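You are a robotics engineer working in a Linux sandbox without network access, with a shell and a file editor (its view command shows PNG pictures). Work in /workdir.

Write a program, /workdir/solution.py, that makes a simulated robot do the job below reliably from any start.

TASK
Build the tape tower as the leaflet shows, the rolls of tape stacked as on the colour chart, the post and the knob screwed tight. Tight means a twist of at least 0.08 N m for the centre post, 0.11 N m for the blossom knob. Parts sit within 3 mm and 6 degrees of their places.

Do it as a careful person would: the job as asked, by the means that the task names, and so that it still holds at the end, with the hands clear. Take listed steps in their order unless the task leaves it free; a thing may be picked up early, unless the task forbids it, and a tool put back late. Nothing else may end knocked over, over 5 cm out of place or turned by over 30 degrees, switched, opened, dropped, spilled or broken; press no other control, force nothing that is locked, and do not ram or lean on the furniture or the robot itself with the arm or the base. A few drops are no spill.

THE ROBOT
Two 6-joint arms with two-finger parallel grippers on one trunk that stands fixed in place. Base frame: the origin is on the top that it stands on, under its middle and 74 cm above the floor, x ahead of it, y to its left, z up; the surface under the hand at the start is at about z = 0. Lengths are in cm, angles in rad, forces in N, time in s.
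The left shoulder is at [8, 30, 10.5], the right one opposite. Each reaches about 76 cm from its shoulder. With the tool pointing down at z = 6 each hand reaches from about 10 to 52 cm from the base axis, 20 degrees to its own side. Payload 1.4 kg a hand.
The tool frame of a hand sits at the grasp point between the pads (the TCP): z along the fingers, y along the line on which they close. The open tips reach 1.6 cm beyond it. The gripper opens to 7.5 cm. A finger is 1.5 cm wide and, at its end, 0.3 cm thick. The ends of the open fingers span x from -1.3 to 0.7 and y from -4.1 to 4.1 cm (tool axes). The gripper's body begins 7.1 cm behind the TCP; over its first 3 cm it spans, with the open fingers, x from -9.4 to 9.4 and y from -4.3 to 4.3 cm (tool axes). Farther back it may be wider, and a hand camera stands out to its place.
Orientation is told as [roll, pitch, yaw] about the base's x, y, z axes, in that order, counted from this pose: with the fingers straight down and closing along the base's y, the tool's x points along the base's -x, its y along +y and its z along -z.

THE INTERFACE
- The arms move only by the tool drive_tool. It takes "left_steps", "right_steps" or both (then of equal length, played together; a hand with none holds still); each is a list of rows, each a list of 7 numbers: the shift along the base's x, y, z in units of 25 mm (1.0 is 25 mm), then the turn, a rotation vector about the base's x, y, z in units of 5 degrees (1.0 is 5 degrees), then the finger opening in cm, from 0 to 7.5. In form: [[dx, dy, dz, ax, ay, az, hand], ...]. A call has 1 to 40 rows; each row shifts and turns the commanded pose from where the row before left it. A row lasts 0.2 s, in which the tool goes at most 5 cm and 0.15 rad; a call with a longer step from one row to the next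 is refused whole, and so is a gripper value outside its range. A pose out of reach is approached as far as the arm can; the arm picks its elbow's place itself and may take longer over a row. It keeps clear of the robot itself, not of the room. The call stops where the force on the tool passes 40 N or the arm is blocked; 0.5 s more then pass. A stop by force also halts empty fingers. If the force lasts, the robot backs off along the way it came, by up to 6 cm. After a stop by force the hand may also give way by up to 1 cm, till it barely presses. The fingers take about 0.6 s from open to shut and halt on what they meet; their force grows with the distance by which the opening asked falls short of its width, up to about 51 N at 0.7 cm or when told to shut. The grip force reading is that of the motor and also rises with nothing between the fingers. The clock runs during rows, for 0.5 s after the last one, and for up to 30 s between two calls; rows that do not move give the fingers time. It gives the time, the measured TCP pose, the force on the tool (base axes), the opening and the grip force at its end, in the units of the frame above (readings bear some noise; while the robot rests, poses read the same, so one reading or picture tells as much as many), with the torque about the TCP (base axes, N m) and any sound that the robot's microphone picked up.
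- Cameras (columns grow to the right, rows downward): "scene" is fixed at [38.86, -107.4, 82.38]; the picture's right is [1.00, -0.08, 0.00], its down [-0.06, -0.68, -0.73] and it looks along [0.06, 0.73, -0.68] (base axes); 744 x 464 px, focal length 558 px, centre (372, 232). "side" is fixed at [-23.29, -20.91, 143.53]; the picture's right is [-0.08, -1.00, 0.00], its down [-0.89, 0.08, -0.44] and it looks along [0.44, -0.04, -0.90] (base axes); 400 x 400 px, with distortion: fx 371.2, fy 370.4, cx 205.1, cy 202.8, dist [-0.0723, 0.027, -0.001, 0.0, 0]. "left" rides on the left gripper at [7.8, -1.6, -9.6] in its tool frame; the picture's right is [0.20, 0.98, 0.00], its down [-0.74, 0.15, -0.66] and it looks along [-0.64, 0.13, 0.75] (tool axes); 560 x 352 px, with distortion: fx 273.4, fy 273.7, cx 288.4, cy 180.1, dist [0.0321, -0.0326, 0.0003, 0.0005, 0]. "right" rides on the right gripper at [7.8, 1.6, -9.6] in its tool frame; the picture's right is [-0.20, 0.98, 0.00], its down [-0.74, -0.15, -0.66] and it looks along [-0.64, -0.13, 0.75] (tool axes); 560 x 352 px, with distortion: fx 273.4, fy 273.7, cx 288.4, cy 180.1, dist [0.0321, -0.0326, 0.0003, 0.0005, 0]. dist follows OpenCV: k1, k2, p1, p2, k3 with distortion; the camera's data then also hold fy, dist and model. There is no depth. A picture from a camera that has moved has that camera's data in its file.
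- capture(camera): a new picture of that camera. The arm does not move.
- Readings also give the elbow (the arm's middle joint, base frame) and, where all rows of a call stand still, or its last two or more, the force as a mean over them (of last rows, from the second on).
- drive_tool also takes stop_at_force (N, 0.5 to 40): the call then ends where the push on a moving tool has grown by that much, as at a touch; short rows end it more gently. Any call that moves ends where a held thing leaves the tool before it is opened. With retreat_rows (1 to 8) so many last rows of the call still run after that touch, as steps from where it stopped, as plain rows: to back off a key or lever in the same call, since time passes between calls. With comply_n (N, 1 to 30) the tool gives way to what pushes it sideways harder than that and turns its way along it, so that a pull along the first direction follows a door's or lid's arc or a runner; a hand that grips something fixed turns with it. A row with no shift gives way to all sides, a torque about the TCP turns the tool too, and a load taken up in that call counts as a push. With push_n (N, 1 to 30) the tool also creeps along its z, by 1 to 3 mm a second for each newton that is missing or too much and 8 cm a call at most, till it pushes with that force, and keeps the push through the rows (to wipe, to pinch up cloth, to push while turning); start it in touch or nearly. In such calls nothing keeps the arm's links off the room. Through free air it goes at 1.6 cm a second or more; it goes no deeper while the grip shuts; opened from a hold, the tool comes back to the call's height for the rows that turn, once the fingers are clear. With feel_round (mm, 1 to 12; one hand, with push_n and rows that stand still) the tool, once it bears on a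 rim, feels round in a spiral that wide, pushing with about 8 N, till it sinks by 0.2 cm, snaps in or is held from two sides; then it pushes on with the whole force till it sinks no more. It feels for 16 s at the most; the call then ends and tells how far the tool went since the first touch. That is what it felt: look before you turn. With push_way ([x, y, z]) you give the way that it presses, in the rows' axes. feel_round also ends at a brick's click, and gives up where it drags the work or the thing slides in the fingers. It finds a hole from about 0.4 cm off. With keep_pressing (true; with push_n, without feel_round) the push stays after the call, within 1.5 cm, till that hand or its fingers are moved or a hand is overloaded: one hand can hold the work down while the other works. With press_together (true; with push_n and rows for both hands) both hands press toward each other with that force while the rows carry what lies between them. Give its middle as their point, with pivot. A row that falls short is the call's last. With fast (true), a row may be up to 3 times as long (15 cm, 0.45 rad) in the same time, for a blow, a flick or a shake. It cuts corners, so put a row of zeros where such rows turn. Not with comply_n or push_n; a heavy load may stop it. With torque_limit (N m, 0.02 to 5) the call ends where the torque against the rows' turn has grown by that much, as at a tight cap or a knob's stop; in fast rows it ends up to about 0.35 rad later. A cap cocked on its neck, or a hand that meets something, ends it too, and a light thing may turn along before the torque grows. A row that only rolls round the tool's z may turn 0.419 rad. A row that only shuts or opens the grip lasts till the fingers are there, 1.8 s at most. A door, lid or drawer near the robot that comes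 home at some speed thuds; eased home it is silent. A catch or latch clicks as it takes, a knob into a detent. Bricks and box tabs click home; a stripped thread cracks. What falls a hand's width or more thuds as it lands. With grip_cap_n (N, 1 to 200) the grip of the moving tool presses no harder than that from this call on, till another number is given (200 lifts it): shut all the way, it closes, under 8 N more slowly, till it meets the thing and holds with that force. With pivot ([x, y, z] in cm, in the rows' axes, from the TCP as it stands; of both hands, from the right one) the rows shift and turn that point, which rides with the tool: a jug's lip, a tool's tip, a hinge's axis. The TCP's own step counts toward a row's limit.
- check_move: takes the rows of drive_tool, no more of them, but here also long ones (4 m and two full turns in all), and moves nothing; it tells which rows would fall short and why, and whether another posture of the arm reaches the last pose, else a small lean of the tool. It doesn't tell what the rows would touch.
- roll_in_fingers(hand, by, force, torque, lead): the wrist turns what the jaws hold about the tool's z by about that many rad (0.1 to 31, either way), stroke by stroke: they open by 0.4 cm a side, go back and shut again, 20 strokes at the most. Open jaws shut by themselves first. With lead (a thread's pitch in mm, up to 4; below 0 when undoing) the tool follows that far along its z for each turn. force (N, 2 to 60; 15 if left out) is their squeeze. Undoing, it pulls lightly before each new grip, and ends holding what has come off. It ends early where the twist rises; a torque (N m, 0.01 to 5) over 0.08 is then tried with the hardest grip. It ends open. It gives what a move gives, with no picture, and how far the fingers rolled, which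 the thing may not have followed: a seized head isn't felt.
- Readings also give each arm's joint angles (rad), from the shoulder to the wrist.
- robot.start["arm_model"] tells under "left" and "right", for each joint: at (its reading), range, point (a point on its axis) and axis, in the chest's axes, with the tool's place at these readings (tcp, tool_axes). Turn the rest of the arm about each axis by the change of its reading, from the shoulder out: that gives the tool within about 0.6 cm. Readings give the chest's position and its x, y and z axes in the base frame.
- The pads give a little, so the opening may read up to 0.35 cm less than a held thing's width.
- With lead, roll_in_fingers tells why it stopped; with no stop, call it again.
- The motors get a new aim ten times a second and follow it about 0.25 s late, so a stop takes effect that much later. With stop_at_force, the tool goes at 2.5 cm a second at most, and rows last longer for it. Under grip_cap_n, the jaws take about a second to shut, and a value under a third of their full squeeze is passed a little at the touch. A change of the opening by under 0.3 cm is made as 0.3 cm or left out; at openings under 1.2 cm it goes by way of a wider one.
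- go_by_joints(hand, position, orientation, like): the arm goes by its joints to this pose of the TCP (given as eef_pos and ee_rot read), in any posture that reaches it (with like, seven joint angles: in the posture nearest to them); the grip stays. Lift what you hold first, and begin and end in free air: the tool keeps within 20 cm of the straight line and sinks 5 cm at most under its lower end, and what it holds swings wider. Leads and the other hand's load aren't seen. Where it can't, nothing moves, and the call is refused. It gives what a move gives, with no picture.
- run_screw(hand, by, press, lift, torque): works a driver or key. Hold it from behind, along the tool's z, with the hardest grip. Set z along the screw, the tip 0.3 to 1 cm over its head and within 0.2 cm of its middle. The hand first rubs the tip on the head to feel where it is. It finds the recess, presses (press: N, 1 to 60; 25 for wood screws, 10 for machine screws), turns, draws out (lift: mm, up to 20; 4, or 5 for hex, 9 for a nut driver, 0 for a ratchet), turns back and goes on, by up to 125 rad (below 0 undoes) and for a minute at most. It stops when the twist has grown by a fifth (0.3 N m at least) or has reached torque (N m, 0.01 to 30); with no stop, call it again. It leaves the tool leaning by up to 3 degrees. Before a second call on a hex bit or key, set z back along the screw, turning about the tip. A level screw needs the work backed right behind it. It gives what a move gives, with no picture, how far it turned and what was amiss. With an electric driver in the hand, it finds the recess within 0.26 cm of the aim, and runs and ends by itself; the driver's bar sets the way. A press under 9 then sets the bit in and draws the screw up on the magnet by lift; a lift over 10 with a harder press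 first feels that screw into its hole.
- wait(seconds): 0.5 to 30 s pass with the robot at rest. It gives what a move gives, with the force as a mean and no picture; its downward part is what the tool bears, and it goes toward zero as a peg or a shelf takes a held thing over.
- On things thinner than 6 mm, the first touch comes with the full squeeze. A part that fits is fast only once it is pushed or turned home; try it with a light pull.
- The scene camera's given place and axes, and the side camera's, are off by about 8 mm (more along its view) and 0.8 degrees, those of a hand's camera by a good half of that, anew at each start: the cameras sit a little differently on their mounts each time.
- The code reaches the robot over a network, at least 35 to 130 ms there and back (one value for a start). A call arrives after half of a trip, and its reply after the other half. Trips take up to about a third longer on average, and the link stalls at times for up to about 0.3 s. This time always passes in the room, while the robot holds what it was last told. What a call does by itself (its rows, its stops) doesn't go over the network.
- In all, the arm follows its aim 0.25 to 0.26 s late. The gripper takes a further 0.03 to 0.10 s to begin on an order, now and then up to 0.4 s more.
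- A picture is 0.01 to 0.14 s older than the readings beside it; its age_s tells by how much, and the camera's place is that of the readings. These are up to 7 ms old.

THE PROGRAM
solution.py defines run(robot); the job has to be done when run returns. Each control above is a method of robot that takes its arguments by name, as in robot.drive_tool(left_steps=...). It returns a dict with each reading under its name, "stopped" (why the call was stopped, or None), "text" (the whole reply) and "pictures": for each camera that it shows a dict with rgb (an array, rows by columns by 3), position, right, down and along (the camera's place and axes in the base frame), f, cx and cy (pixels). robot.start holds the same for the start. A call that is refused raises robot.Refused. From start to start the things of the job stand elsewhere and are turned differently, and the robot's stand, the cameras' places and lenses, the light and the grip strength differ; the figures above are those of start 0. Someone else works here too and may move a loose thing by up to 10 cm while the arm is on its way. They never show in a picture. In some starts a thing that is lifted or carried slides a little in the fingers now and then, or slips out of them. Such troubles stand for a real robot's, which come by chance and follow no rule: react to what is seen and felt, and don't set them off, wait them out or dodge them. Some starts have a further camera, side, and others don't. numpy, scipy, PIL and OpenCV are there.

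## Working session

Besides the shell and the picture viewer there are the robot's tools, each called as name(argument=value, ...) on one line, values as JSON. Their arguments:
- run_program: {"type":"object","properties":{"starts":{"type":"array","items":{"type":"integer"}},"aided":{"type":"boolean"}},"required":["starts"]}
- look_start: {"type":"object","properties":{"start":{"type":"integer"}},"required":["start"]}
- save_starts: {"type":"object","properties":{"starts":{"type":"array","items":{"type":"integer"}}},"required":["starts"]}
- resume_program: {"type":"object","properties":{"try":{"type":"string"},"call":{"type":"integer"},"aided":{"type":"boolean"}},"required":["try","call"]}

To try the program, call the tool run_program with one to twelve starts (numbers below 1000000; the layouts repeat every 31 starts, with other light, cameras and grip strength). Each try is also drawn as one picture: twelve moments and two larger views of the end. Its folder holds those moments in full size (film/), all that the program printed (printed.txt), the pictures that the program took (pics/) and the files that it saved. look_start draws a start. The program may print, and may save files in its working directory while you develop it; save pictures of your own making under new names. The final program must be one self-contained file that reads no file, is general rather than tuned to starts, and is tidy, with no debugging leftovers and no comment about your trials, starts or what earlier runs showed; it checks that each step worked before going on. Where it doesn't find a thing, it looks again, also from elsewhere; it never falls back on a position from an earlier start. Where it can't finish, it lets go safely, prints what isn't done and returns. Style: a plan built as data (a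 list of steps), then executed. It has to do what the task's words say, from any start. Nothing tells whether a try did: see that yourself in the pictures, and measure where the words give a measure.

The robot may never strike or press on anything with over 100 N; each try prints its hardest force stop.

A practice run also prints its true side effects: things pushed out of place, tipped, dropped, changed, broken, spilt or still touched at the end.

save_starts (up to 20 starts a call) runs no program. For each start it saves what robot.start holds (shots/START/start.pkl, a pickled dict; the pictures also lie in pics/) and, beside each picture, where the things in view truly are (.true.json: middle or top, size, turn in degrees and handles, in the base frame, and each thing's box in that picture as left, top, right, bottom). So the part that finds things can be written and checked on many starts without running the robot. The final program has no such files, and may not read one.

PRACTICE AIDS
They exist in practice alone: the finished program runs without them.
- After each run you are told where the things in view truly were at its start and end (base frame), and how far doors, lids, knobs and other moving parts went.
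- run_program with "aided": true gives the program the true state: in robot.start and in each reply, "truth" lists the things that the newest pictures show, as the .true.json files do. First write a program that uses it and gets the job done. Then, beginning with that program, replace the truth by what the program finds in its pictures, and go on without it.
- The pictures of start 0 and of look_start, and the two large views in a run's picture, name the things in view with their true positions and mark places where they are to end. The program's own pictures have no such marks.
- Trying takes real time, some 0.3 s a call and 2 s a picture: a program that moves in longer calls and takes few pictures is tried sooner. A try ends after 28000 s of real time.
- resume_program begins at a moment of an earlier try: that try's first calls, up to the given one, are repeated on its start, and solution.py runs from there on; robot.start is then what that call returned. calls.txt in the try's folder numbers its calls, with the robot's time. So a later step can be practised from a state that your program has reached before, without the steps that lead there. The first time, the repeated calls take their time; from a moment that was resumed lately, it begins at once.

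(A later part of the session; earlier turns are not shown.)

```bash
cd /workdir && sed -n 270,790p final.py
```

```text
# ------------------------------------------------------------------ vision

# A picture is split into three layers, all of which count from the table's own
# colour: brightness, warmth (red over blue) and pinkness (both over green).
BRIGHT, WARM, PINK = np.eye(3)
CARD = np.array([0.22, -0.1, 0.0])  # the layers of a roll's core
TIP = np.array([0.55, 0.1, 1.35])  # the fingertip's corner that faces the camera
Edges = namedtuple("Edges", "points along outward colour shading")
Fit = namedtuple("Fit", "pose share count")


def finger_pieces(opening):
    """Convex pieces, in tool axes, that cover both fingers and their rail."""
    half = opening / 2
    sections = [(1.55, -0.7, 0.3), (-1.4, -2.8, 0.75), (-4.7, -5.2, 2.7), (-7.0, -8.0, 2.7)]
    corners = [[(x, half + y, z) for x in (0.6, back) for y in (0, thick)] for z, back, thick in sections]
    pieces = [np.array(a + b) * [1, side, 1] for a, b in zip(corners, corners[1:]) for side in (-1, 1)]
    rail = itertools.product((0.6, -9.0), (-half - 2.6, half + 2.6), (-6.3, -8.5))
    return pieces + [np.array(list(rail))]


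class View:
    """A picture, and the pose that its camera is taken to have had."""

    def __init__(self, picture):
        self.rgb = cv2.GaussianBlur(picture["rgb"].astype(np.float32), (0, 0), 0.6)
        self.focal = np.array([picture["f"], picture.get("fy", picture["f"])])
        self.centre = np.array([picture["cx"], picture["cy"]]) - 0.5
        self.dist = np.array(picture.get("dist", np.zeros(5)), float)
        axes = squared(np.stack([picture["right"], picture["down"], picture["along"]], 1))
        self.given = self.pose = Pose(picture["position"], axes)
        self.angles = None
        self.opening = 0.0
        self.layers = None

    def develop(self, table, blind=()):
        """Work out the layers; blind lists convex bodies (camera axes) to leave out."""
        r, g, b = np.moveaxis(self.rgb / np.float32(table), 2, 0)
        self.layers = np.stack([(r + g + b) / 3, r - b, (r + b) / 2 - g], 2)
        mask = np.zeros(r.shape, np.uint8)
        for body in blind:
            cv2.fillConvexPoly(mask, cv2.convexHull(self.project(body, Pose()).round().astype(np.int32)), 1)
        self.layers[cv2.dilate(mask, np.ones((5, 5), np.uint8)) > 0] = np.nan

    def project(self, points, pose=None):
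        pose = pose or self.pose
        local = (points - pose.at) @ pose.axes
        depth = np.maximum(local[..., 2], 1e-3)
        x, y = local[..., 0] / depth, local[..., 1] / depth
        k1, k2, p1, p2 = self.dist[:4]
        rr = np.minimum(x * x + y * y, 2.0)
        gain = 1 + rr * (k1 + k2 * rr)
        bent = [x * gain + 2 * p1 * x * y + p2 * (rr + 2 * x * x),
                y * gain + 2 * p2 * x * y + p1 * (rr + 2 * y * y)]
        return np.clip(np.stack(bent, -1) * self.focal + self.centre, -5000, 5000)

    def sample(self, pixels, image=None):
        """Values at these pixels; NaN outside the picture and behind the fingers."""
        image = self.layers if image is None else image
        flat = pixels.reshape(-1, 2).astype(np.float32)
        grid = np.pad(flat, ((0, 512 - len(flat) % 512), (0, 0))).reshape(-1, 512, 2)
        values = cv2.remap(image, grid, None, cv2.INTER_LINEAR,
                           borderMode=cv2.BORDER_CONSTANT, borderValue=[np.nan] * 4)
        return values.reshape(-1, *image.shape[2:])[:len(flat)].reshape(pixels.shape[:-1] + image.shape[2:])

    def tones(self, points):
        """The layers at places in the room, made independent of how much light falls there."""
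        values = self.sample(self.project(points))
        level = np.maximum(values[..., :1], 0) + 0.1
        return np.concatenate([np.log(level), values[..., 1:] / level], -1)

    def grain(self, points, pose=None):
        """How many cm of the table one pixel covers at these places, at worst."""
        rays = points - (pose or self.pose).at
        distance = np.linalg.norm(rays, axis=-1)
        return distance ** 2 / np.maximum(-rays[..., 2], 1e-3) / self.focal[0]

    def sees(self, points, pose=None):
        return np.isfinite(self.sample(self.project(np.asarray(points, float), pose))[..., 0])

    def bare(self, points):
        """The share of these places that has the table's colour."""
        bright, warm, pink = self.tones(points).T
        alike = (np.abs(warm) < 0.12) & (np.abs(pink) < 0.04) & (bright > -0.8)
        return alike.sum() / max(np.isfinite(bright).sum(), len(points) / 3)


# Outlines. Each gives the edges of a part, in its own axes, as seen from a place.
# The colour of an edge is the mix of layers that is higher on its inner side;
# its shading is how much a step in brightness counts, whichever way it goes.

def rim(eye, radius, height, colour, half=0, at=(0, 0, 0), count=32):
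    """A level circle; half = 1 keeps the side near the eye, -1 the far side."""
    outward, toward = circle(count), (eye - at) * [1, 1, 0]
    if half:
        outward = outward[half * (outward @ toward - radius) > 0.12 * length(toward)]
    return Edges(at + outward * radius + UP * height, np.cross(UP, outward), outward,
                 np.tile(colour, (len(outward), 1)), np.zeros(len(outward)))


def flanks(eye, radius, low, high, colour, at=(0, 0, 0), count=10):
    """The two straight sides of an upright cylinder."""
    spread = math.acos(min(1, radius / max(apart(eye, at), 1e-6)))
    outward = np.repeat([heading(bearing(eye - at) + s * spread) for s in (-1, 1)], count, 0)
    heights = np.tile(np.linspace(low, high, count), 2)
    return Edges(at + outward * radius + UP * heights[:, None], np.tile(UP, (2 * count, 1)), outward,
                 np.tile(colour, (2 * count, 1)), np.zeros(2 * count))


def border(points, colour):
    """A closed level line that runs anticlockwise."""
    along = np.roll(points, -1, 0) - np.roll(points, 1, 0)
    along /= np.linalg.norm(along, axis=1, keepdims=True)
    return Edges(points, along, np.cross(along, UP), np.tile(colour, (len(points), 1)), np.zeros(len(points)))


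def joined(*edges):
    return Edges(*map(np.concatenate, zip(*edges)))


def only(edges, keep):
    return Edges(*(values[keep] for values in edges))


def peg_place(index):
    """Place of a peg on the base, or of a hole in the plate; the first lies along x."""
    return PEG_CIRCLE * heading(index * 120 * DEG)


def ring_outline(eye):
    return rim(eye, ROLL_BORE - 0.0013 * length(eye), ROLL_HEIGHT, -0.6 * BRIGHT, count=40)


def roll_outline(eye, tone):
    colour, core = (mix / max(length(mix), 1e-6) for mix in (tone * [0.25, 1, 1], (CARD - tone) * [0.6, 1, 1]))
    edges = [ring_outline(eye), rim(eye, ROLL_RADIUS, ROLL_HEIGHT, colour, -1),
             rim(eye, ROLL_RADIUS, 0.03, colour, 1), flanks(eye, ROLL_RADIUS, 0.4, 1.1, colour, count=3)]
    if length(eye) < 18 and length(CARD - tone) > 0.25:
        edges.append(rim(eye, ROLL_CORE, ROLL_HEIGHT, core, count=40))
    return joined(*edges)


def spindle_outline(eye):
    edges = joined(flanks(eye, SPINDLE_RADIUS, 0.4, 6.0, WARM, count=14), rim(eye, SPINDLE_RADIUS, 0.1, WARM, 1),
                   rim(eye, 1.05, SHOULDER, WARM, -1, count=20))
    return edges._replace(shading=edges.shading + 0.3)


def post_outline(eye):
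    return joined(flanks(eye, POST_RADIUS, 0.4, 6.3, WARM, count=14), rim(eye, POST_RADIUS, 0.07, WARM, 1),
                  rim(eye, POST_RADIUS, SHOULDER - 0.07, WARM, -1, count=20))


def peg_outline(eye, at=(0, 0, 0)):
    return joined(rim(eye, PEG_RADIUS, PEG_TOP - 0.03, WARM, -1, at, 20),
                  rim(eye, PEG_RADIUS, BASE_TOP + 0.08, WARM, 1, at, 20),
                  flanks(eye, PEG_RADIUS, BASE_TOP + 0.3, PEG_TOP - 0.3, WARM, at, 4))


def disc_outline(eye):
    return joined(rim(eye, BASE_RADIUS - 0.03, BASE_TOP - 0.06, 0.15 * BRIGHT - WARM, -1, count=72),
                  rim(eye, BASE_RADIUS, 0.2, 0.15 * BRIGHT - WARM, 1, count=36))


def base_outline(eye):
    return joined(disc_outline(eye), *(peg_outline(eye, peg_place(k)) for k in range(3)))


def plate_outline(eye):
    corners = [[peg_place(k) + PLATE_CORNER * heading((k * 120 + a) * DEG) for a in range(-60, 61, 20)]
               for k in range(3)]
    line = np.concatenate([np.r_[corners[k], np.linspace(corners[k][-1], corners[(k + 1) % 3][0], 12)[1:-1]]
                           for k in range(3)])
    edge = border(line, 1.5 * PINK)
    edge.points[:, 2] = np.where(((eye - line) * edge.outward).sum(1) > 0, 0.02, PLATE_THICKNESS - 0.02)
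    holes = [rim(eye, 0.4, PLATE_THICKNESS, -0.6 * BRIGHT, 0, peg_place(k), 12) for k in range(3)]
    return joined(edge, *holes, rim(eye, 0.29, HUB_TOP, -0.6 * BRIGHT, count=12))


def knob_outline(eye):
    petal = [(-32, 1.07), (-27, 1.3), (-20, 1.52), (-10, 1.66), (0, 1.58), (10, 1.66), (20, 1.52), (27, 1.3), (32, 1.07)]
    line = np.array([r * heading((72 * k + a) * DEG) + UP * KNOB_HEIGHT for k in range(5) for a, r in petal])
    petals = border(line, 0.5 * BRIGHT - WARM)
    return joined(rim(eye, 0.33, KNOB_HEIGHT, 1.5 * PINK, count=20), only(petals, petals.outward @ heading(bearing(eye)) < 0.1))


def hidden(eye, points, posts):
    """Which points lie behind one of these upright cylinders (x, y, radius, foot, top)."""
    covered = np.zeros(len(points), bool)
    rays = eye - points
    for x, y, radius, foot, top in posts:
        offset = points[:, :2] - (x, y)
        a, b = (rays[:, :2] ** 2).sum(1) + 1e-9, (offset * rays[:, :2]).sum(1)
        reach = b * b - a * ((offset ** 2).sum(1) - (radius + 0.15) ** 2)
        root = np.sqrt(np.maximum(reach, 0))
        enter, leave = np.maximum((-b - root) / a, 0.01), np.minimum((-b + root) / a, 1)
        ends = np.sort([points[:, 2] + rays[:, 2] * enter, points[:, 2] + rays[:, 2] * leave], 0)
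        covered |= (reach > 0) & (leave > enter) & (ends[0] < top + 0.1) & (ends[1] > foot)
    return covered


def trace(view, pose, outline, reach, posts):
    """Seek an outline's edges within reach pixels of where a pose puts them."""
    edges = outline(pose.inverse().place(view.pose.at))
    points = pose.place(edges.points)
    pixels = view.project(points)
    along = view.project(pose.place(edges.points + 0.01 * edges.along)) - pixels
    along /= np.linalg.norm(along, axis=1, keepdims=True) + 1e-12
    normal = along[:, ::-1] * [1, -1]
    normal *= np.sign(((view.project(pose.place(edges.points + 0.01 * edges.outward)) - pixels) * normal)
                      .sum(1, keepdims=True))
    steps = np.arange(-reach - 1, reach + 1.01, 0.5)
    line = pixels[:, None] + steps[:, None] * normal[:, None]
    values = sum(view.sample(line + side * along[:, None]) for side in (-0.8, 0, 0.8)) / 3
    seen = np.isfinite(values[:, np.abs(steps) <= 2, 0]).all(1) & ~hidden(view.pose.at, points, posts)
    level = np.fmax(np.fmax.reduce(values[..., 0], 1), 0.3)
    falls = np.nan_to_num(values[:, :-2] - values[:, 2:]) / level[:, None, None]
    fall = (falls * edges.colour[:, None]).sum(2) + edges.shading[:, None] * np.abs(falls[..., 0])
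    steps, rows = steps[1:-1], np.arange(len(points))
    best = np.argmax((fall * np.exp(-0.4 * (steps / reach) ** 2))[:, 1:-1], 1) + 1
    before, peak, after = (fall[rows, best + k] for k in (-1, 0, 1))
    between = np.clip(0.5 * (before - after) / np.minimum(before - 2 * peak + after, -1e-6), -1, 1)
    found = pixels + (steps[best] + 0.5 * between)[:, None] * normal
    keep = seen & (peak > 0.028) & (peak >= np.maximum(before, after))
    return edges.points[keep], found[keep], normal[keep], int(seen.sum())


def fit(views, pose, outline, spread, posts=(), reaches=(6, 4, 2.5, 2), start=None, yaw=0.0):
    """Fit an outline to the edges in some views.

    spread tells how far the pose may be off: three shifts and three turns, in axes turned by yaw.
    The answer holds the share of the visible outline that lies on an edge.
    """
    axes = np.kron(np.eye(2), turn_z(yaw))
    stiffness = axes / np.maximum(spread, 1e-5) ** 2 @ axes.T
    prior, pose = pose, start or pose
    misses, seen = np.zeros(0), 0
    for reach in reaches:
        traces = [(view, *trace(view, pose, outline, reach, posts)) for view in views]
        seen = sum(t[4] for t in traces)
        for scale in (reach / 2, reach / 4, reach / 4):
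            slopes, misses = [], []
            for view, points, found, normal, _ in traces:
                placed = pose.place(points)
                pixels = view.project(placed)
                slope = np.stack([((view.project(placed + 1e-3 * axis) - pixels) * normal).sum(1) / 1e-3
                                  for axis in np.eye(3)], 1)
                slopes.append(np.c_[slope, np.cross(placed - pose.at, slope)])
                misses.append(((found - pixels) * normal).sum(1))
            slopes, misses = np.concatenate(slopes), np.concatenate(misses)
            weights = 1 / (1 + (misses / scale) ** 2) ** 2
            step = np.linalg.solve(slopes.T @ (slopes * weights[:, None]) + stiffness,
                                   slopes.T @ (weights * misses) + stiffness @ np.concatenate(pose.to(prior)))
            pose = pose.turned(step[3:]).shifted(step[:3])
    count = int((np.abs(misses) < 0.9).sum())
    return Fit(pose, count / max(seen, 1), count)


def freedom(level=0.0, height=0.0, lean=0.0, yaw=0.0):
    return np.array([level, level, height, lean, lean, yaw])


# Finding parts. Every place on the table is scored by how much it looks like a part.

def table_grid(view, step, height, coarsest):
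    """A level grid round the camera's footprint, and which of its points show well."""
    x, y = np.meshgrid(np.arange(-16, 96, step), np.arange(-100, 100, step), indexing="ij")
    points = np.stack([x, y, np.full(x.shape, height)], -1)
    rough = points[::8, ::8]
    shown = view.sees(rough) & (view.grain(rough) < coarsest)
    if not shown.any():
        return points[:8, :8], np.zeros((8, 8), bool)
    rows, columns = (np.flatnonzero(shown.any(axis)) * 8 for axis in (1, 0))
    points = points[max(rows[0] - 16, 0):rows[-1] + 16, max(columns[0] - 16, 0):columns[-1] + 16]
    return points, view.grain(points) < coarsest


def peaks(score, least, width):
    highest = cv2.dilate(score, np.ones((width, width), np.uint8))
    found = sorted(zip(*np.nonzero((score >= highest) & (score > least))), key=lambda k: -score[k])
    return found[:40]


def ring_places(view):
    """Places where a bright card core rings a darker hole."""
    step = 0.14
    points, good = table_grid(view, step, ROLL_HEIGHT, 0.6)
    bright = np.ascontiguousarray(view.tones(points)[..., 0], np.float32)
    dy, dx = (np.nan_to_num(cv2.Sobel(bright, cv2.CV_32F, *order)) / (8 * step) for order in ((1, 0), (0, 1)))
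    score = np.zeros(bright.shape, np.float32)
    for x, y, _ in circle(16):
        rise = np.clip((dx * x + dy * y - 0.7 * np.abs(dx * y - dy * x)) / 0.7, 0, 1).astype(np.float32)
        moves = (np.float32([[1, 0, -r * y / step], [0, 1, -r * x / step]]) for r in (1.2, 1.35, 1.5, 1.65))
        score += np.maximum.reduce([cv2.warpAffine(rise, move, rise.shape[::-1]) for move in moves]) / 16
    return [points[k] * [1, 1, 0] for k in peaks(cv2.GaussianBlur(score, (0, 0), 1) * good, 0.42, 19)]


def contrast_places(view, pairs, gate, step=0.3, least=0.45):
    """Places where pairs of points differ in colour as a part's would.

    Points are (toward the camera, sideways, up). A pair is (inner, outer, colour);
    gate, if given, is (height, colour), which must be above 1 at the part's middle.
    """
    points, good = table_grid(view, step, 0.0, 0.6)
    if gate:
        good &= np.nan_to_num(view.tones(points + UP * gate[0]) @ gate[1]) > 1
    places = points[good]
    toward = (view.pose.at - places) * [1, 1, 0]
    toward /= np.linalg.norm(toward, axis=1, keepdims=True) + 1e-9
    frames = np.stack([toward, np.cross(UP, toward), np.tile(UP, (len(places), 1))], 1)
    score = np.zeros(good.shape, np.float32)
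    for inner, outer, colour in pairs:
        difference = view.tones(places + inner @ frames) - view.tones(places + outer @ frames)
        score[good] += np.clip(np.nan_to_num(difference @ colour), -0.5, 1) / len(pairs)
    return [points[k] for k in peaks(cv2.GaussianBlur(score, (0, 0), 0.7), least, int(2.4 / step) | 1)]


def column_pairs(radius, colour):
    pairs = [((0, side * (radius - 0.35), z), (0, side * (radius + 0.45), z))
             for side in (-1, 1) for z in (0.7, 2.0, 3.3, 4.6, 5.9)]
    pairs += [((radius, y, 0.7), (radius + 0.7, y, 0)) for y in (-0.4, 0, 0.4)]
    pairs += [((radius, y, 5.7), (-radius - 0.5, 1.6 * y, 7.2)) for y in (-0.5, 0.5)]
    return [(np.array(a), np.array(b), colour) for a, b in pairs]


def disc_pairs(inner, outer, colour, count=12):
    """Pairs between two level circles, each given as (radius, height)."""
    return [(way * inner[0] + UP * inner[1], way * outer[0] + UP * outer[1], colour) for way in circle(count)]


def best_yaw(view, at, radius, height, colour, count=3):
    """The yaw at which so many marks on a circle show the most of a colour."""
    ring = circle(30 * count)
    tones = np.stack([view.tones(at + ring * radius * share + UP * height) @ colour for share in (0.94, 1, 1.06)])
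    tones = np.where(np.isfinite(tones), tones, np.nanmedian(np.r_[tones.ravel(), 0]))
    folded = tones.sum(0).reshape(count, 30).sum(0)
    return bearing(ring[np.argmax(sum(np.roll(folded, k) * (6 - abs(k)) for k in range(-5, 6)))])


def knob_yaw(view, at):
    return wrapped(best_yaw(view, at, 1.2, KNOB_HEIGHT, WARM - BRIGHT, 5) + 36 * DEG, 72 * DEG)


def first_guesses(view, kind):
    """Rough poses of all that looks like a part of this kind."""
    if kind == "roll":
        return [upright(at) for at in ring_places(view)]
    if kind == "spindle":
        return [upright(at) for at in contrast_places(view, column_pairs(SPINDLE_RADIUS, WARM / 0.2), (3.3, WARM / 0.08))]
    if kind == "post":
        return [upright(at) for at in contrast_places(view, column_pairs(POST_RADIUS, WARM / 0.5), (3.3, WARM / 0.35), 0.25)]
    if kind == "knob":
        pairs = (disc_pairs((0.1, KNOB_HEIGHT), (0.85, KNOB_HEIGHT), PINK / 0.15 - BRIGHT)
                 + disc_pairs((0.9, KNOB_HEIGHT), (2.5, 1.0), BRIGHT / 0.5 - WARM / 0.25))
        return [upright(at, knob_yaw(view, at))
                for at in contrast_places(view, pairs, (KNOB_HEIGHT, PINK / 0.05), 0.15, 0.6)]
    if kind == "plate":
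        pairs = disc_pairs((3.2, PLATE_THICKNESS), (7.3, 0.3), PINK / 0.15, 18)
        return [upright(at, best_yaw(view, at, 5.5, PLATE_THICKNESS, PINK))
                for at in contrast_places(view, pairs, (PLATE_THICKNESS, PINK / 0.08))]
    pairs = disc_pairs((BASE_RADIUS - 0.7, BASE_TOP), (BASE_RADIUS + 1.3, 1.0), BRIGHT / 1.5 - WARM / 0.16, 24)
    return [upright(at, best_yaw(view, at, PEG_CIRCLE, BASE_TOP + 0.7, WARM))
            for at in contrast_places(view, pairs, None, 0.6, 0.35)]


def tape_tone(view, pose):
    """The colour of a roll's tape, as layers counted from the table round it."""
    top = pose.place(circle(36) * 1.86 + UP * ROLL_HEIGHT)
    round_it = np.concatenate([circle(24) * radius for radius in (3.4, 4.2)]) + pose.at * [1, 1, 0]
    tape, table = (view.sample(view.project(points), view.rgb)[view.sees(points)] for points in (top, round_it))
    if len(tape) < 8 or len(table) < 8:
        return None
    r, g, b = np.log((np.median(tape, 0) + 12) / (np.median(table, 0) + 12))
    return np.array([(r + g + b) / 3, r - b, (r + b) / 2 - g])


def tape_mismatch(tone, colour):
    """How unlike a tape this tone is; blur and the camera may make it paler or deeper."""
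    tone, tape = tone * [1, 1, 1.5], np.array(TAPES[colour]) * [1, 1, 1.5]
    return length(tone - tape * np.clip(tone @ tape / (tape @ tape), 0.6, 1.25))


# What is known of each kind of part. columns are upright cylinders (x, y, radius, foot, top)
# that make up its shape; at its skin points it shows a warmth and a pinkness within limits;
# after a turn by period it looks the same.
Kind = namedtuple("Kind", "count radius columns outline period skin warmth pinkness")
SHAFT = np.linspace(0.8, 5.8, 12)[:, None] * UP
KINDS = {
    "base": Kind(1, BASE_RADIUS, [(0, 0, BASE_RADIUS, 0, BASE_TOP), (0, 0, 0.3, 0, STUD_TOP)]
                 + [(*peg_place(k)[:2], PEG_RADIUS, 0, PEG_TOP) for k in range(3)],
                 base_outline, 120 * DEG, circle(24) * 7.3 + UP * BASE_TOP, (-0.4, -0.07), (-0.03, 0.09)),
    "plate": Kind(1, 6.0, [(0, 0, 4.1, 0, PLATE_THICKNESS), (0, 0, HUB_RADIUS, 0, HUB_TOP)]
                  + [(*peg_place(k)[:2] * out, 4.1 - 2.4 * out, 0, PLATE_THICKNESS) for k in range(3) for out in (0.6, 1)],
                  plate_outline, 120 * DEG, circle(18) * 2.7 + UP * PLATE_THICKNESS, (-0.25, 0.25), (0.09, 0.35)),
    "post": Kind(1, POST_RADIUS, [(0, 0, POST_RADIUS, 0, SHOULDER), (0, 0, 0.3, SHOULDER, ROD_TOP)],
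                 post_outline, None, SHAFT, (0.52, 1.1), (-0.22, -0.03)),
    "spindle": Kind(3, SPINDLE_RADIUS, [(0, 0, SPINDLE_RADIUS, 0, SHOULDER), (0, 0, 0.35, SHOULDER, PIN_TOP)],
                    spindle_outline, None, SHAFT, (0.08, 0.6), (-0.13, 0.03)),
    "knob": Kind(1, KNOB_RADIUS, [(0, 0, KNOB_RADIUS, 0, KNOB_HEIGHT)],
                 knob_outline, 72 * DEG, circle(12) * 0.8 + UP * KNOB_HEIGHT, (-0.65, -0.04), (-0.04, 0.12)),
    "roll": Kind(12, ROLL_RADIUS, [(0, 0, ROLL_RADIUS, 0, ROLL_HEIGHT)],
                 ring_outline, None, circle(24) * 1.8 + UP * ROLL_HEIGHT, (-2, 2), (-2, 2)),
}
Sighting = namedtuple("Sighting", "pose weight tone")


def outline_of(kind, tone=None):
    return KINDS[kind].outline if tone is None else functools.partial(roll_outline, tone=tone)


def sighting(view, kind, guess, posts=(), slack=0.0):
    """A part fitted near a guess; None unless it looks like one that lies on the table.

    slack is the angle by which the camera's pose may still be off.
    """
    looks, tone = KINDS[kind], None
    if view.bare(guess.at + np.concatenate([circle(24) * (looks.radius + out) for out in (1.4, 2.2)])) < 0.25:
        return None
    reach = float(np.clip(0.9 / view.grain(guess.at), 6, 12))
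    height = 0.3 * (length(guess.at - view.pose.at) < 26) + 12 * slack
    found = fit([view], guess, looks.outline, freedom(1, height, slack, 0.3 if looks.period else 0), posts, (reach, 5, 2.5, 2))
    if kind == "roll":
        tone = tape_tone(view, found.pose)
        if tone is None:
            return None
        found = fit([view], found.pose, outline_of(kind, tone), freedom(0.5, height, slack), posts, (2.5, 2))
    skin = view.tones(found.pose.place(looks.skin))
    skin = skin[np.isfinite(skin[:, 0])]
    if found.share < (0.42 if kind == "base" else 0.5) or found.count < 20 or len(skin) < 4:
        return None
    _, warmth, pinkness = np.median(skin, 0)
    bleached = np.nanmedian(view.sample(view.project(found.pose.place(looks.skin)), view.rgb)[:, 0]) > 247
    if not (looks.warmth[0] - 0.35 * bleached < warmth < looks.warmth[1] and looks.pinkness[0] < pinkness < looks.pinkness[1]):
        return None
    return Sighting(found.pose, found.count * found.share / view.grain(found.pose.at) ** 2, tone)


# The leaflet and the chart lean back behind the parts. Each is known by marks:
# places on it and next to it, with weights for paper, print, warmth and pinkness.
Board = namedtuple("Board", "pose width height lean marks")


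def on_board(lean, side, up):
    return np.array([up * math.sin(lean), side, up * math.cos(lean)])


def leaflet_board():
    lean, marks = 30 * DEG, []
    for side in np.linspace(-20.3, 20.3, 9):
        marks += [(on_board(lean, side, 0.8), (1, 0, 0, 0)), (np.array([-1.6, side, 0]), (-1, 0, 0, 0))]
        marks += [(on_board(lean, side, up), (0, 1, 0, 0)) for up in (5, 12)]
    for sense, up in itertools.product((-1, 1), (1.5, 4, 7)):
        marks += [(on_board(lean, sense * side, up), (sign, sign, 0, 0)) for side, sign in ((20.3, 0.7), (22.4, -0.7))]
    return Board(None, 42.0, 30.0, lean, marks)


def chart_board():
    lean, marks = 20 * DEG, []
    for peg, colours in CHART.values():
        for up, colour in zip((5.3, 8.4, 11.5), colours):
            hue = np.array(TAPES[colour][1:])
            weights = (-1, 0, *(hue / length(hue) / 0.6 * (length(hue) > 0.3)))
            marks += [(on_board(lean, 7.4 * (1 - peg) + across, up + along), weights)
                      for across, along in ((-2.7, -0.9), (2.7, -0.9), (0, 1.1))]
    marks += [(on_board(lean, side, up), (1, 0, 0, 0)) for side in (-11.4, 11.4) for up in (2.3, 5.3, 8.4)]
    marks += [(on_board(lean, side, up), (sign, 0, 0, 0))
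              for side in (-8, -3.7, 3.7, 8) for up, sign in ((0.6, -1), (1.8, 1), (3.1, 1))]
    return Board(None, 24.0, 19.3, lean, marks)


def paper_layers(view):
    """Where a picture shows paper, and printed paper; then its warmth and pinkness."""
    level = np.maximum(view.layers[..., 0], 0) + 0.1
    warm, pink = view.layers[..., 1] / level, view.layers[..., 2] / level
    paper = np.clip((-warm - 0.02) / 0.06, 0, 1) * (level > 0.7) * (np.abs(pink) < 0.08) * (warm > -0.35)
    square = np.ones((5, 5), np.uint8)
    ink = cv2.morphologyEx(np.nan_to_num(np.log(level)), cv2.MORPH_BLACKHAT, square) > 0.12
    ink &= cv2.dilate(np.isnan(level).astype(np.uint8), square) == 0
    printed = np.clip(cv2.GaussianBlur(np.float32(ink), (0, 0), 9) / 0.04, 0, 1)
    return np.stack([paper, printed * paper, warm, pink], 2).astype(np.float32)


def find_board(views, board, frame):
    """The board with its pose, sought behind the origin of a frame; None if it doesn't show."""
    points, weights = map(np.array, zip(*board.marks))
    images = [paper_layers(view) for view in views]

    def score(places):
        values = np.array([np.clip((view.sample(view.project(places), image) * weights).sum(-1), -1, 1)
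                           for view, image in zip(views, images)])
        return (np.nansum(values, 0) / (np.isfinite(values).sum(0) + 0.5)).mean(1)

    poses = np.array(list(itertools.product(np.arange(12, 40, 1.5), np.arange(-54, 55, 2.5), np.arange(-32, 33, 8) * DEG)))
    changes = np.array(list(itertools.product((-1, 0, 1), (-1.5, 0, 1.5), (-4 * DEG, 0, 4 * DEG))))
    for step in (1.0, 0.7, 0.4, 0.2, 0.0):
        cos, sin = np.cos(poses[:, 2:]), np.sin(poses[:, 2:])
        places = frame.place(np.stack([poses[:, :1] + cos * points[:, 0] - sin * points[:, 1],
                                       poses[:, 1:2] + sin * points[:, 0] + cos * points[:, 1],
                                       0 * cos + points[:, 2]], -1))
        scores = np.concatenate([score(batch) for batch in np.array_split(places, 1 + len(places) // 500)])
        best = poses[np.argsort(-scores)[:12]]
        poses = (best[:, None] + step * changes).reshape(-1, 3)
    back, left, yaw = best[0]
    return board._replace(pose=frame @ upright([back, left, 0], yaw)) if scores.max() > 0.22 else None


def fingertips(views):
    """Pixels of the two open fingertips, which stay put while the background changes."""
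    grey = np.percentile([view.rgb.mean(2) for view in views], 70, axis=0).astype(np.float32)
    rows, columns = grey.shape
    fine = cv2.resize(grey, None, fx=4, fy=4, interpolation=cv2.INTER_CUBIC)
    dark = fine < (np.percentile(grey[rows // 2:], 20) + np.median(grey[rows // 4:rows // 2])) / 2
    _, labels = cv2.connectedComponents(dark.astype(np.uint8))
    y, x = np.nonzero(np.isin(labels, labels[-8][dark[-8]]))
    tips = []
    for side in (x < 2 * columns + 40, x >= 2 * columns + 40):
        top = y[side].min()
        tips.append((x[side & (y <= top + 6)].mean(), top - 0.5))
    return (np.array(tips) + 0.5) / 4 - 0.5
```

```bash
cd /workdir && sed -n 790,1250p final.py
```

```text
# ----------------------------------------------------------------- the arm

class Arm:
    """One arm. Poses are true ones, as far as the errors of its readings are known."""

    def __init__(self, robot, side):
        self.robot, self.side = robot, side
        self.linkage = Linkage(robot.start["arm_model"][side], np.array(robot.start["chest position"]))
        self.reply = robot.start
        self.opening = OPEN
        self.aim, self.halted = self.reading, False

    def read(self, name):
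        return self.reply[f"{self.side}_{name}"]

    @property
    def reading(self):
        axes = Rotation.from_euler("xyz", self.read("ee_rot")).as_matrix() @ FINGERS_DOWN
        return Pose(self.read("eef_pos"), axes)

    @property
    def angles(self):
        return self.linkage.angles(self.reading)

    @property
    def pose(self):
        return self.linkage.true_pose(self.angles)

    def posture(self, pose):
        angles = self.linkage.posture(pose)
        if angles is None:
            raise Trouble("out of reach")
        return angles

    def order(self, pose):
        """What the readings are to show for the tool to be at a pose."""
        return self.linkage.tool(self.posture(pose))

    def steps(self, orders):
        """The rows that lead from the present aim through these ordered poses."""
        moves = (a.to(b) for a, b in zip([self.aim] + orders, orders))
        return {f"{self.side}_steps": [np.r_[shift / 2.5, spin / (5 * DEG), self.opening].tolist() for shift, spin in moves]}

    def can_pass(self, orders):
        """Whether the robot would let the arm go through these ordered poses."""
        return "short" not in self.robot.check_move(**self.steps(orders))["text"]

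    def drive(self, orders, **options):
        orders = [pose for ends in zip([self.aim] + orders, orders) for pose in straight(*ends, 3.6)]
        for first in range(0, len(orders), 40):
            batch = orders[first:first + 40]
            self.reply = self.robot.drive_tool(**self.steps(batch), **options)
            self.halted = bool(self.reply["stopped"]) or "out of reach" in self.reply["text"]
            self.aim = self.reading if self.halted else batch[-1]
            if self.reply["stopped"]:
                raise Trouble(self.reply["stopped"])
            if self.halted:
                return

    def follow(self, orders):
        """Move through free air, and make sure of having got there."""
        self.drive(orders)
        shift, spin = self.reading.to(orders[-1])
        if length(shift) > 1.2 or length(spin) > 4 * DEG:
            self.aim = self.reading
        if length(shift) > (1.6 if length(self.read("force")) > 12 else 3.0) or length(spin) > 7 * DEG:
            raise Trouble("the arm fell short")

    def travel(self, postures):
        orders = [self.linkage.tool(angles) for angles in postures]
        self.follow(straight(self.aim, orders[0], 3.5) + orders[1:])

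    def glide(self, pose, step=2.0):
        """Go straight to a pose."""
        self.follow(straight(self.aim, self.order(pose), step))

    def nudge(self, pose, step=1.2):
        """Move by what the readings lack of a pose. This takes up the joints' friction and sag."""
        shift, spin = self.reading.to(self.order(pose))
        self.drive(straight(self.aim, self.aim.turned(spin).shifted(shift), step))

    def settle(self, pose, tolerance=0.15):
        """Nudge till the tool is at a pose; tells how far it still is."""
        for _ in range(4):
            self.nudge(pose)
            if length(self.pose.at - pose.at) < tolerance:
                break
        return length(self.pose.at - pose.at)

    def grip(self, opening, **options):
        self.opening = float(np.clip(opening, 0, OPEN))
        self.drive([self.aim] * 3, **options)
        return self.read("width")


Mark = namedtuple("Mark", "view ray tone")


class Eye:
    """The hand camera of an arm. Rolls seen from two places tell the arm's errors."""

    MOUNT_SPREAD = np.array([0.5, 0.5, 0.5, 0.4 * DEG, 0.4 * DEG, 0.4 * DEG])

    def __init__(self, arm):
        self.arm = arm
        self.given = arm.reading.inverse() @ View(arm.robot.start["pictures"][arm.side]).given
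        self.offset = np.zeros(6)
        self.views, self.marks = [], []
        self.latest, self.learning = None, True
        self.tips = None
        self.table = None

    def mount(self, offset=None):
        offset = self.offset if offset is None else offset
        return self.given.turned(offset[3:]).shifted(offset[:3])

    def look(self):
        view = View(self.arm.robot.capture(camera=self.arm.side)["pictures"][self.arm.side])
        return self.adopt(view, self.arm.read("width"))

    def adopt(self, view, opening):
        view.angles, view.opening = self.arm.linkage.angles(view.given @ self.given.inverse()), opening
        view.pose = self.tool(view) @ self.mount()
        self.latest = view
        if self.learning:
            self.views.append(view)
        if self.table is not None:
            self.develop(view)
        return view

    def tool(self, view):
        return self.arm.linkage.true_pose(view.angles)

    def develop(self, view):
        view.develop(self.table, [self.mount().inverse().place(piece) for piece in finger_pieces(view.opening)])

    def mark(self, view, seen):
        """Note the ray on which a roll's ring was seen."""
        ray = view.pose.inverse().place(seen.pose.at + UP * ROLL_HEIGHT)
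        self.marks.append(Mark(view, ray / length(ray), seen.tone))

    def adjust(self):
        """Learn from the first pictures the table's colour and the errors of the readings."""
        self.table = np.median([view.rgb[:130:3, ::3] for view in self.views], (0, 1, 2))
        self.tips = fingertips(self.views)
        self.calibrate()
        for slack, tolerances in ((7 * DEG, (70, 35, 15, 5)), (2 * DEG, (15, 5)), (0.0, (15, 5))):
            self.marks = []
            for view in self.views:
                self.develop(view)
                for seen in filter(None, (sighting(view, "roll", guess, (), slack) for guess in first_guesses(view, "roll"))):
                    self.mark(view, seen)
            self.calibrate(tolerances)
        self.marks = []

    def stop_learning(self):
        self.views, self.marks, self.learning = [], [], False

    def _places(self, cameras):
        """Where each mark's ray meets the height of the rings, and the ray itself."""
        starts = np.array([cameras[mark.view].at for mark in self.marks]).reshape(-1, 3)
        rays = np.array([cameras[mark.view].axes @ mark.ray for mark in self.marks]).reshape(-1, 3)
        rays = rays * (starts[:, 2:] - ROLL_HEIGHT) / np.maximum(-rays[:, 2:], 0.05)
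        return (starts + rays)[:, :2], rays

    def _pairs(self, tolerance):
        """Pairs of marks that are likely the same roll, with weights that turn cm into pixels."""
        places, rays = self._places({mark.view: mark.view.pose for mark in self.marks})
        lengths = np.linalg.norm(rays, axis=1)
        slant = rays[:, :2] / rays[:, 2:]
        spreads = (lengths / 270)[:, None, None] ** 2 * (np.eye(2) + slant[:, :, None] * slant[:, None])
        first, second = np.triu_indices(len(places), 1)
        weights = np.linalg.inv(np.linalg.cholesky(spreads[first] + spreads[second] + 0.02 ** 2 * np.eye(2)))
        gaps = np.linalg.norm(np.einsum("nij,nj->ni", weights, places[first] - places[second]), axis=1)
        tones = np.array([mark.tone for mark in self.marks]).reshape(-1, 3)
        alike = (gaps < tolerance) & (np.linalg.norm(tones[first] - tones[second], axis=1) < 0.3)
        return first[alike], second[alike], weights[alike]

    def calibrate(self, tolerances=(5,)):
        """Fit the errors of the readings and the camera's mount to the marks and the fingertips."""
        linkage, views = self.arm.linkage, {mark.view for mark in self.marks}
        spread = np.r_[self.MOUNT_SPREAD, linkage.ERROR_SPREAD]
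        corners = (TIP + [0, OPEN / 2, 0]) * [[1, -1, 1], [1, 1, 1]]

        def misses(x, first, second, weights, scale):
            mount = self.mount(x[:6] * spread[:6])
            places, _ = self._places({v: linkage.true_pose(v.angles, x[6:] * spread[6:]) @ mount for v in views})
            gaps = np.einsum("nij,nj->ni", weights, places[first] - places[second])
            size = (gaps ** 2).sum(1, keepdims=True) / scale ** 2 + 1e-9
            tips = (self.views[0].project(corners, mount) - self.tips).ravel()
            return np.r_[x, tips / 1.2, (gaps * np.sqrt(np.log1p(size) / size)).ravel()]

        for tolerance in tolerances:
            x = least_squares(misses, np.r_[self.offset, linkage.errors] / spread, max_nfev=12,
                              args=(*self._pairs(tolerance), tolerance / 5)).x * spread
            self.offset, linkage.errors = x[:6], x[6:]
            for view in self.views:
                view.pose = self.tool(view) @ self.mount()


# ------------------------------------------------------- keeping clear of things

# The hand and the arm are balls (x, y, z, radius). All that stands in the room,
# but for the boards, is made of upright columns (x, y, radius, foot, top).

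FIFTHS = np.linspace(0.2, 1, 5)


@functools.lru_cache(maxsize=None)
def hand_balls(opening, camera):
    """The camera with its bracket (the first five), the fingers and the gripper's body, in tool axes."""
    balls = [(camera[0] + 0.2, camera[1], camera[2] - 0.5, 2.2)]
    balls += [(x, camera[1] * x / camera[0], -10.8, 1.0) for x in (1.0, 2.5, 4.0, 5.5)]
    for z in (1.55, 0.8, 0.0, -0.7, -1.5, -2.4, -3.3, -4.2, -5.2, -6.2):
        back = np.interp(-z, [-1.55, 0.7, 4.0, 6.2], [0.65, 2.3, 4.5, 6.5])
        thick = np.interp(-z, [-1.55, 1.4, 5.0], [0.3, 0.7, 2.5])
        balls += [(x, side * (opening / 2 + y), z, 0.0) for x in np.linspace(-back, 0.55, math.ceil(back / 1.1) + 1)
                  for y in (0, thick) for side in (-1, 1)]
    balls += [(x, y, -7.3, 1.1) for x in np.linspace(-8.4, -0.4, 7) for y in np.linspace(-3.3, 3.3, 6)]
    balls += [(x, y, -9.3, 1.6) for x in (-7.9, -4.4, -0.9) for y in (-2.8, 0, 2.8)]
    return np.array(balls + [(-4.4, 0, z, 4.0) for z in (-11.5, -15.0)])


def arm_balls(linkage, angles):
    """Upper arm (the first three), forearm and wrist."""
    shoulder, elbow, knuckle, wrist = linkage.chain(angles)
    outward = turn_z(angles[0]) @ turn_y(angles[1:4].sum()) @ [-1, 0, 0]
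    upper, fore = np.outer([0, 0.6, 1], elbow - shoulder) + shoulder, np.outer(FIFTHS, knuckle - elbow) + elbow
    return np.c_[np.r_[upper, fore, [wrist, wrist + 6 * outward]], [3.8, 3.8, 5.2, 3.8, 3.8, 3.8, 3.8, 4.2, 4.0, 3.8]]


def line_gaps(balls, start, end):
    """For each set of balls, how far it stays from its own stretch of a line."""
    along, offsets = (end - start)[..., None, :], balls[..., :3] - start[..., None, :]
    share = np.clip((offsets * along).sum(-1) / (along ** 2).sum(-1), 0, 1)
    return (np.linalg.norm(offsets - share[..., None] * along, axis=-1) - balls[..., 3]).min(-1)


def carried(pose, balls):
    return np.c_[pose.place(balls[:, :3]), balls[:, 3]]


def ball_columns(balls):
    return [(x, y, radius, z - radius, z + radius) for x, y, z, radius in balls]


def arm_columns(eye):
    """An arm that stands still, with its hand and its pedestal."""
    arm = eye.arm
    hand = [(-1, y, z, 2.4 - 0.15 * z) for y in (-4, 4) for z in (0, -4)]
    hand += [(-4.4, 0, -9, 6.0), (-4.4, 0, -14, 4.2), (3, 0, -10.5, 2.2), (*eye.given.at, 2.8)]
    balls = np.r_[carried(arm.pose, np.array(hand)), arm_balls(arm.linkage, arm.angles)]
    return ball_columns(balls) + pedestal_columns(arm.linkage.foot)


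def part_columns(kind, pose):
    """The columns of a part; one that doesn't stand upright is a row of short ones."""
    columns = []
    for x, y, radius, foot, top in KINDS[kind].columns:
        if pose.lean < 15 * DEG:
            at = pose.place([x, y, foot])
            columns.append((at[0], at[1], radius, at[2], at[2] + top - foot))
        else:
            middles = pose.place([(x, y, z) for z in np.linspace(foot, top, math.ceil((top - foot) / radius) + 1)])
            columns += ball_columns([(*middle, radius) for middle in middles])
    return columns


def part_balls(kind, pose):
    """Points round a part, for when it is a hand's load."""
    rings = [circle(12) * radius + (x, y, z) for x, y, radius, foot, top in KINDS[kind].columns
             for z in np.linspace(foot, top, math.ceil((top - foot) / 1.5) + 1)]
    return np.pad(pose.place(np.concatenate(rings)), ((0, 0), (0, 1)))


def pedestal_columns(foot):
    """An arm's pedestal and the plate that it is bolted to."""
    return [(foot[0], foot[1], 4.8, 0, 14.0)] + [(foot[0] + x, foot[1] + y, 2.2, 0, 0.9)
                                                for x in (-1.8, 1.8) for y in (-8.2, -5, 5, 8.2)]


def guard_columns(foot):
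    """The room over that plate. It looks free, but the hand is stopped there."""
    return [(foot[0], foot[1] + y, 3.9, 0, 5.8) for y in (-8.2, -5, 0, 5, 8.2)]


def shifted_columns(columns, shift):
    return [(x + shift[0], y + shift[1], *rest) for x, y, *rest in columns]


def mast_columns():
    foot = [(0, 0, 5.3, 0, 4.2), (0, 0, 4.7, 4.0, 5.6), (0, 0, 3.6, 5.0, 11.8)]
    return foot + [(-0.45 * (z - 10), 0, 2.8, z - 1.5, z + 1.5) for z in range(12, 60, 3)]


def column_gaps(balls, columns):
    """For each set of balls, how far it stays from the nearest column."""
    columns = np.reshape(columns, (-1, 5))
    low, high = (limit(balls[..., :3].reshape(-1, 3), 0) for limit in (np.min, np.max))
    reach = columns[:, 2:3] + 7
    columns = columns[((columns[:, :2] > low[:2] - reach) & (columns[:, :2] < high[:2] + reach)).all(1)
                      & (columns[:, 4] > low[2] - 7)]
    x, y, z, radius = (balls[..., k, None] for k in range(4))
    level = np.hypot(x - columns[:, 0], y - columns[:, 1]) - columns[:, 2]
    height = np.maximum(columns[:, 3] - z, z - columns[:, 4])
    gaps = np.hypot(np.maximum(level, 0), np.maximum(height, 0)) + np.minimum(np.maximum(level, height), 0)
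    return (gaps - radius).min((1, 2), initial=9.0)


def board_distances(points, board):
    """How far points are from a board, taken with its stand and all the room behind it."""
    back, side, up = np.moveaxis(board.pose.inverse().place(points), -1, 0)
    face = up * math.sin(board.lean) - back * math.cos(board.lean)
    return np.maximum.reduce([face, np.abs(side) - board.width / 2, up - board.height * math.cos(board.lean)])


class Space:
    """What one arm has to keep clear of, given its fingers' opening and its load.

    leeway is how much nearer to the upper arm the camera may come than is sure to be allowed.
    """

    LIFTS = np.array([(0, 0), (7, 0), (0, 8), (8, 8), (16, 0), (18, -12), (14, 14), (28, -18), (28, 0), (40, -20)]) * DEG

    def __init__(self, eye, columns, boards, opening=OPEN, load=(), floor=0.0, leeway=0.0):
        self.linkage, self.columns, self.boards = eye.arm.linkage, columns, boards
        self.floor, self.leeway = floor, leeway
        self.hand = np.r_[hand_balls(round(opening, 1), tuple(eye.given.at)), np.reshape(load, (-1, 4))]

    def gaps(self, postures, floor=True):
        """How far the hand, its load and the arm stay from everything, in each posture."""
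        hand = np.array([carried(self.linkage.true_pose(angles), self.hand) for angles in postures])
        arm = np.array([arm_balls(self.linkage, angles) for angles in postures])
        whole = np.concatenate([hand, arm[:, 1:]], 1)
        foot = self.linkage.foot
        upper = arm[:, 0, :3], arm[:, 2, :3]
        itself = np.minimum.reduce([line_gaps(hand[:, :5], *upper) - 5.0 + self.leeway, line_gaps(hand[:, 5:], *upper) - 5.0,
                                    line_gaps(hand, foot, foot + 7 * UP) - 5.7])
        gaps = [column_gaps(hand, self.columns), column_gaps(arm[:, 1:], self.columns), 3 * itself]
        gaps += [(whole[..., 2] - whole[..., 3]).min(1) - self.floor] * floor
        gaps += [(board_distances(whole[..., :3], board) - whole[..., 3]).min(1) - 0.7 for board in self.boards]
        return np.min(gaps, 0)

    def gap(self, poses, floor=True, exact=True):
        """The least gap over some poses of the tool; minus infinity if one is out of reach."""
        postures = [self.linkage.solve(pose) if exact else self.linkage.posture(pose) for pose in poses]
        return -np.inf if any(angles is None for angles in postures) else self.gaps(postures, floor).min()

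    def between(self, start, end, step=1.0):
        """Postures from one to another, each a row's length apart, without the first."""
        ends = [self.linkage.tool(angles) for angles in (start, (start + end) / 2, end)]
        moves = [a.to(b) for a, b in zip(ends, ends[1:])]
        rows = 2 * max(max(length(shift) / 3.0, length(spin) / 0.11) for shift, spin in moves)
        return list(np.linspace(start, end, math.ceil(rows / step) + 2)[1:])

    def lifted(self, angles):
        """The posture itself, and some in which the hand is higher or nearer."""
        low, high = self.linkage.limits.T
        changes = [[0, -back, -stretch, back + stretch, 0, 0] for back, stretch in self.LIFTS[1:]]
        return [angles] + [np.clip(angles + change, np.maximum(low + 2 * DEG, [-4, -4, 12 * DEG, -4, -4, -4]), high - 2 * DEG)
                           for change in changes]

    def route(self, start, goal, margin=1.3):
        """Postures that lead clear of everything to a goal."""
        leave, arrive = np.minimum(self.gaps([start, goal]) - 0.15, margin)
        exits = [(a, way) for a in self.lifted(start) for way in [self.between(start, a, 0.6)] if self.gaps(way).min() > leave]
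        entries = [(b, way) for b in self.lifted(goal) for way in [self.between(b, goal, 0.6)] if self.gaps(way).min() > arrive]
        pairs = sorted(itertools.product(exits, entries), key=lambda pair: len(pair[0][1]) + len(pair[1][1]))
        for (a, _), (b, _) in pairs:
            gaps = self.gaps(self.between(a, b, 0.6))
            steps = np.arange(len(gaps)) * 0.25
            if (gaps > np.minimum.reduce([leave + steps, arrive + steps[::-1], np.full(len(gaps), margin)])).all():
                corners = [start] + [via for via in (a, b) if via is not start and via is not goal] + [goal]
                return [angles for ends in zip(corners, corners[1:]) for angles in self.between(*ends)]
        raise Trouble("no clear way")


# ------------------------------------------------------ what lies on the table

@dataclass(eq=False)
class Part:
    """A loose part, with the sum of what the pictures have told of it."""
    kind: str
    pose: Pose
    tone: np.ndarray = None
    weight: float = 0.0
    doubts: int = 0
    view: View = None

    @property
    def columns(self):
        return part_columns(self.kind, self.pose)

    def add(self, seen, view):
        if apart(seen.pose.at, self.pose.at) > 1.2:
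            self.weight = 0.0
        share = seen.weight / (seen.weight + self.weight)
        shift, period = seen.pose.at - self.pose.at, KINDS[self.kind].period
        spin = wrapped(seen.pose.yaw - self.pose.yaw, period) if period else 0.0
        self.pose = self.pose.turned(UP * spin * share).shifted(shift * share)
        if seen.tone is not None:
            self.tone = self.tone + (seen.tone - self.tone) * share
        self.weight, self.doubts, self.view = self.weight + seen.weight, 0, view


# A place in the tower: the kind of part that goes there, its peg (None for the
# middle), the height of the part's foot at home, and a roll's colour.
Seat = namedtuple("Seat", "kind peg height colour", defaults=(None,))


def seat_outline(seat):
    return outline_of(seat.kind, seat.colour and np.array(TAPES[seat.colour]))


class Tower:
    """The base and what has been built on it. Its x axis points to the back left peg."""

    def __init__(self, pose):
        self.pose = upright(pose.at, wrapped(pose.yaw - 60 * DEG, 120 * DEG) + 60 * DEG)
        self.filled = []

    @staticmethod
    def local(seat):
        return Pose((0 if seat.peg is None else peg_place(seat.peg)) + UP * seat.height)

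    def place(self, seat):
        return self.pose @ self.local(seat)

    def columns(self, without=None):
        return part_columns("base", self.pose) + [column for seat in self.filled if seat != without
                                                  for column in part_columns(seat.kind, self.place(seat))]

    def outline(self, eye):
        """The edges that the tower shows of its base, bare pegs, post, spindles, and its plate or else its topmost rolls."""
        pieces = [(None, disc_outline(eye))]
        pieces += [(None, peg_outline(eye, peg_place(k))) for k in range(3) if all(s.peg != k for s in self.filled)]
        covered = any(seat.kind == "plate" for seat in self.filled)
        topmost = {seat.peg: seat for seat in self.filled if seat.colour and not covered}
        for seat in self.filled:
            if seat.kind in ("post", "spindle", "plate") or seat in topmost.values():
                at = self.local(seat).at
                edges = seat_outline(seat)(eye - at)
                pieces.append((seat, edges._replace(points=edges.points + at)))
        shown = []
        for own, edges in pieces:
            others = [column for seat in self.filled if seat != own for column in part_columns(seat.kind, self.local(seat))]
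            shown.append(only(edges, ~hidden(eye, edges.points, others)))
        return joined(*shown)

    def track(self, view, posts, steady):
        """Fit the tower anew to a picture; tells whether it shows. If steady, it can only have shifted a little."""
        spread = freedom(0.4, 0.05, 0.004, 0.006 if steady else 0.06)
        for guess in itertools.chain([self.pose], () if steady else self._elsewhere(view)):
            found = fit([view], guess, self.outline, spread, posts, (10, 6, 4, 2.5, 2))
            if found.count > 75 and not steady:
                found = fit([view], found.pose, self.outline, freedom(0.4, 0.2, 0.004, 0.06), posts, (2.5, 2))
            if found.share > 0.35 and found.count > (10 if steady else 18 if guess is self.pose else 45):
                self.pose = upright(found.pose.at, found.pose.yaw)
                return True
```

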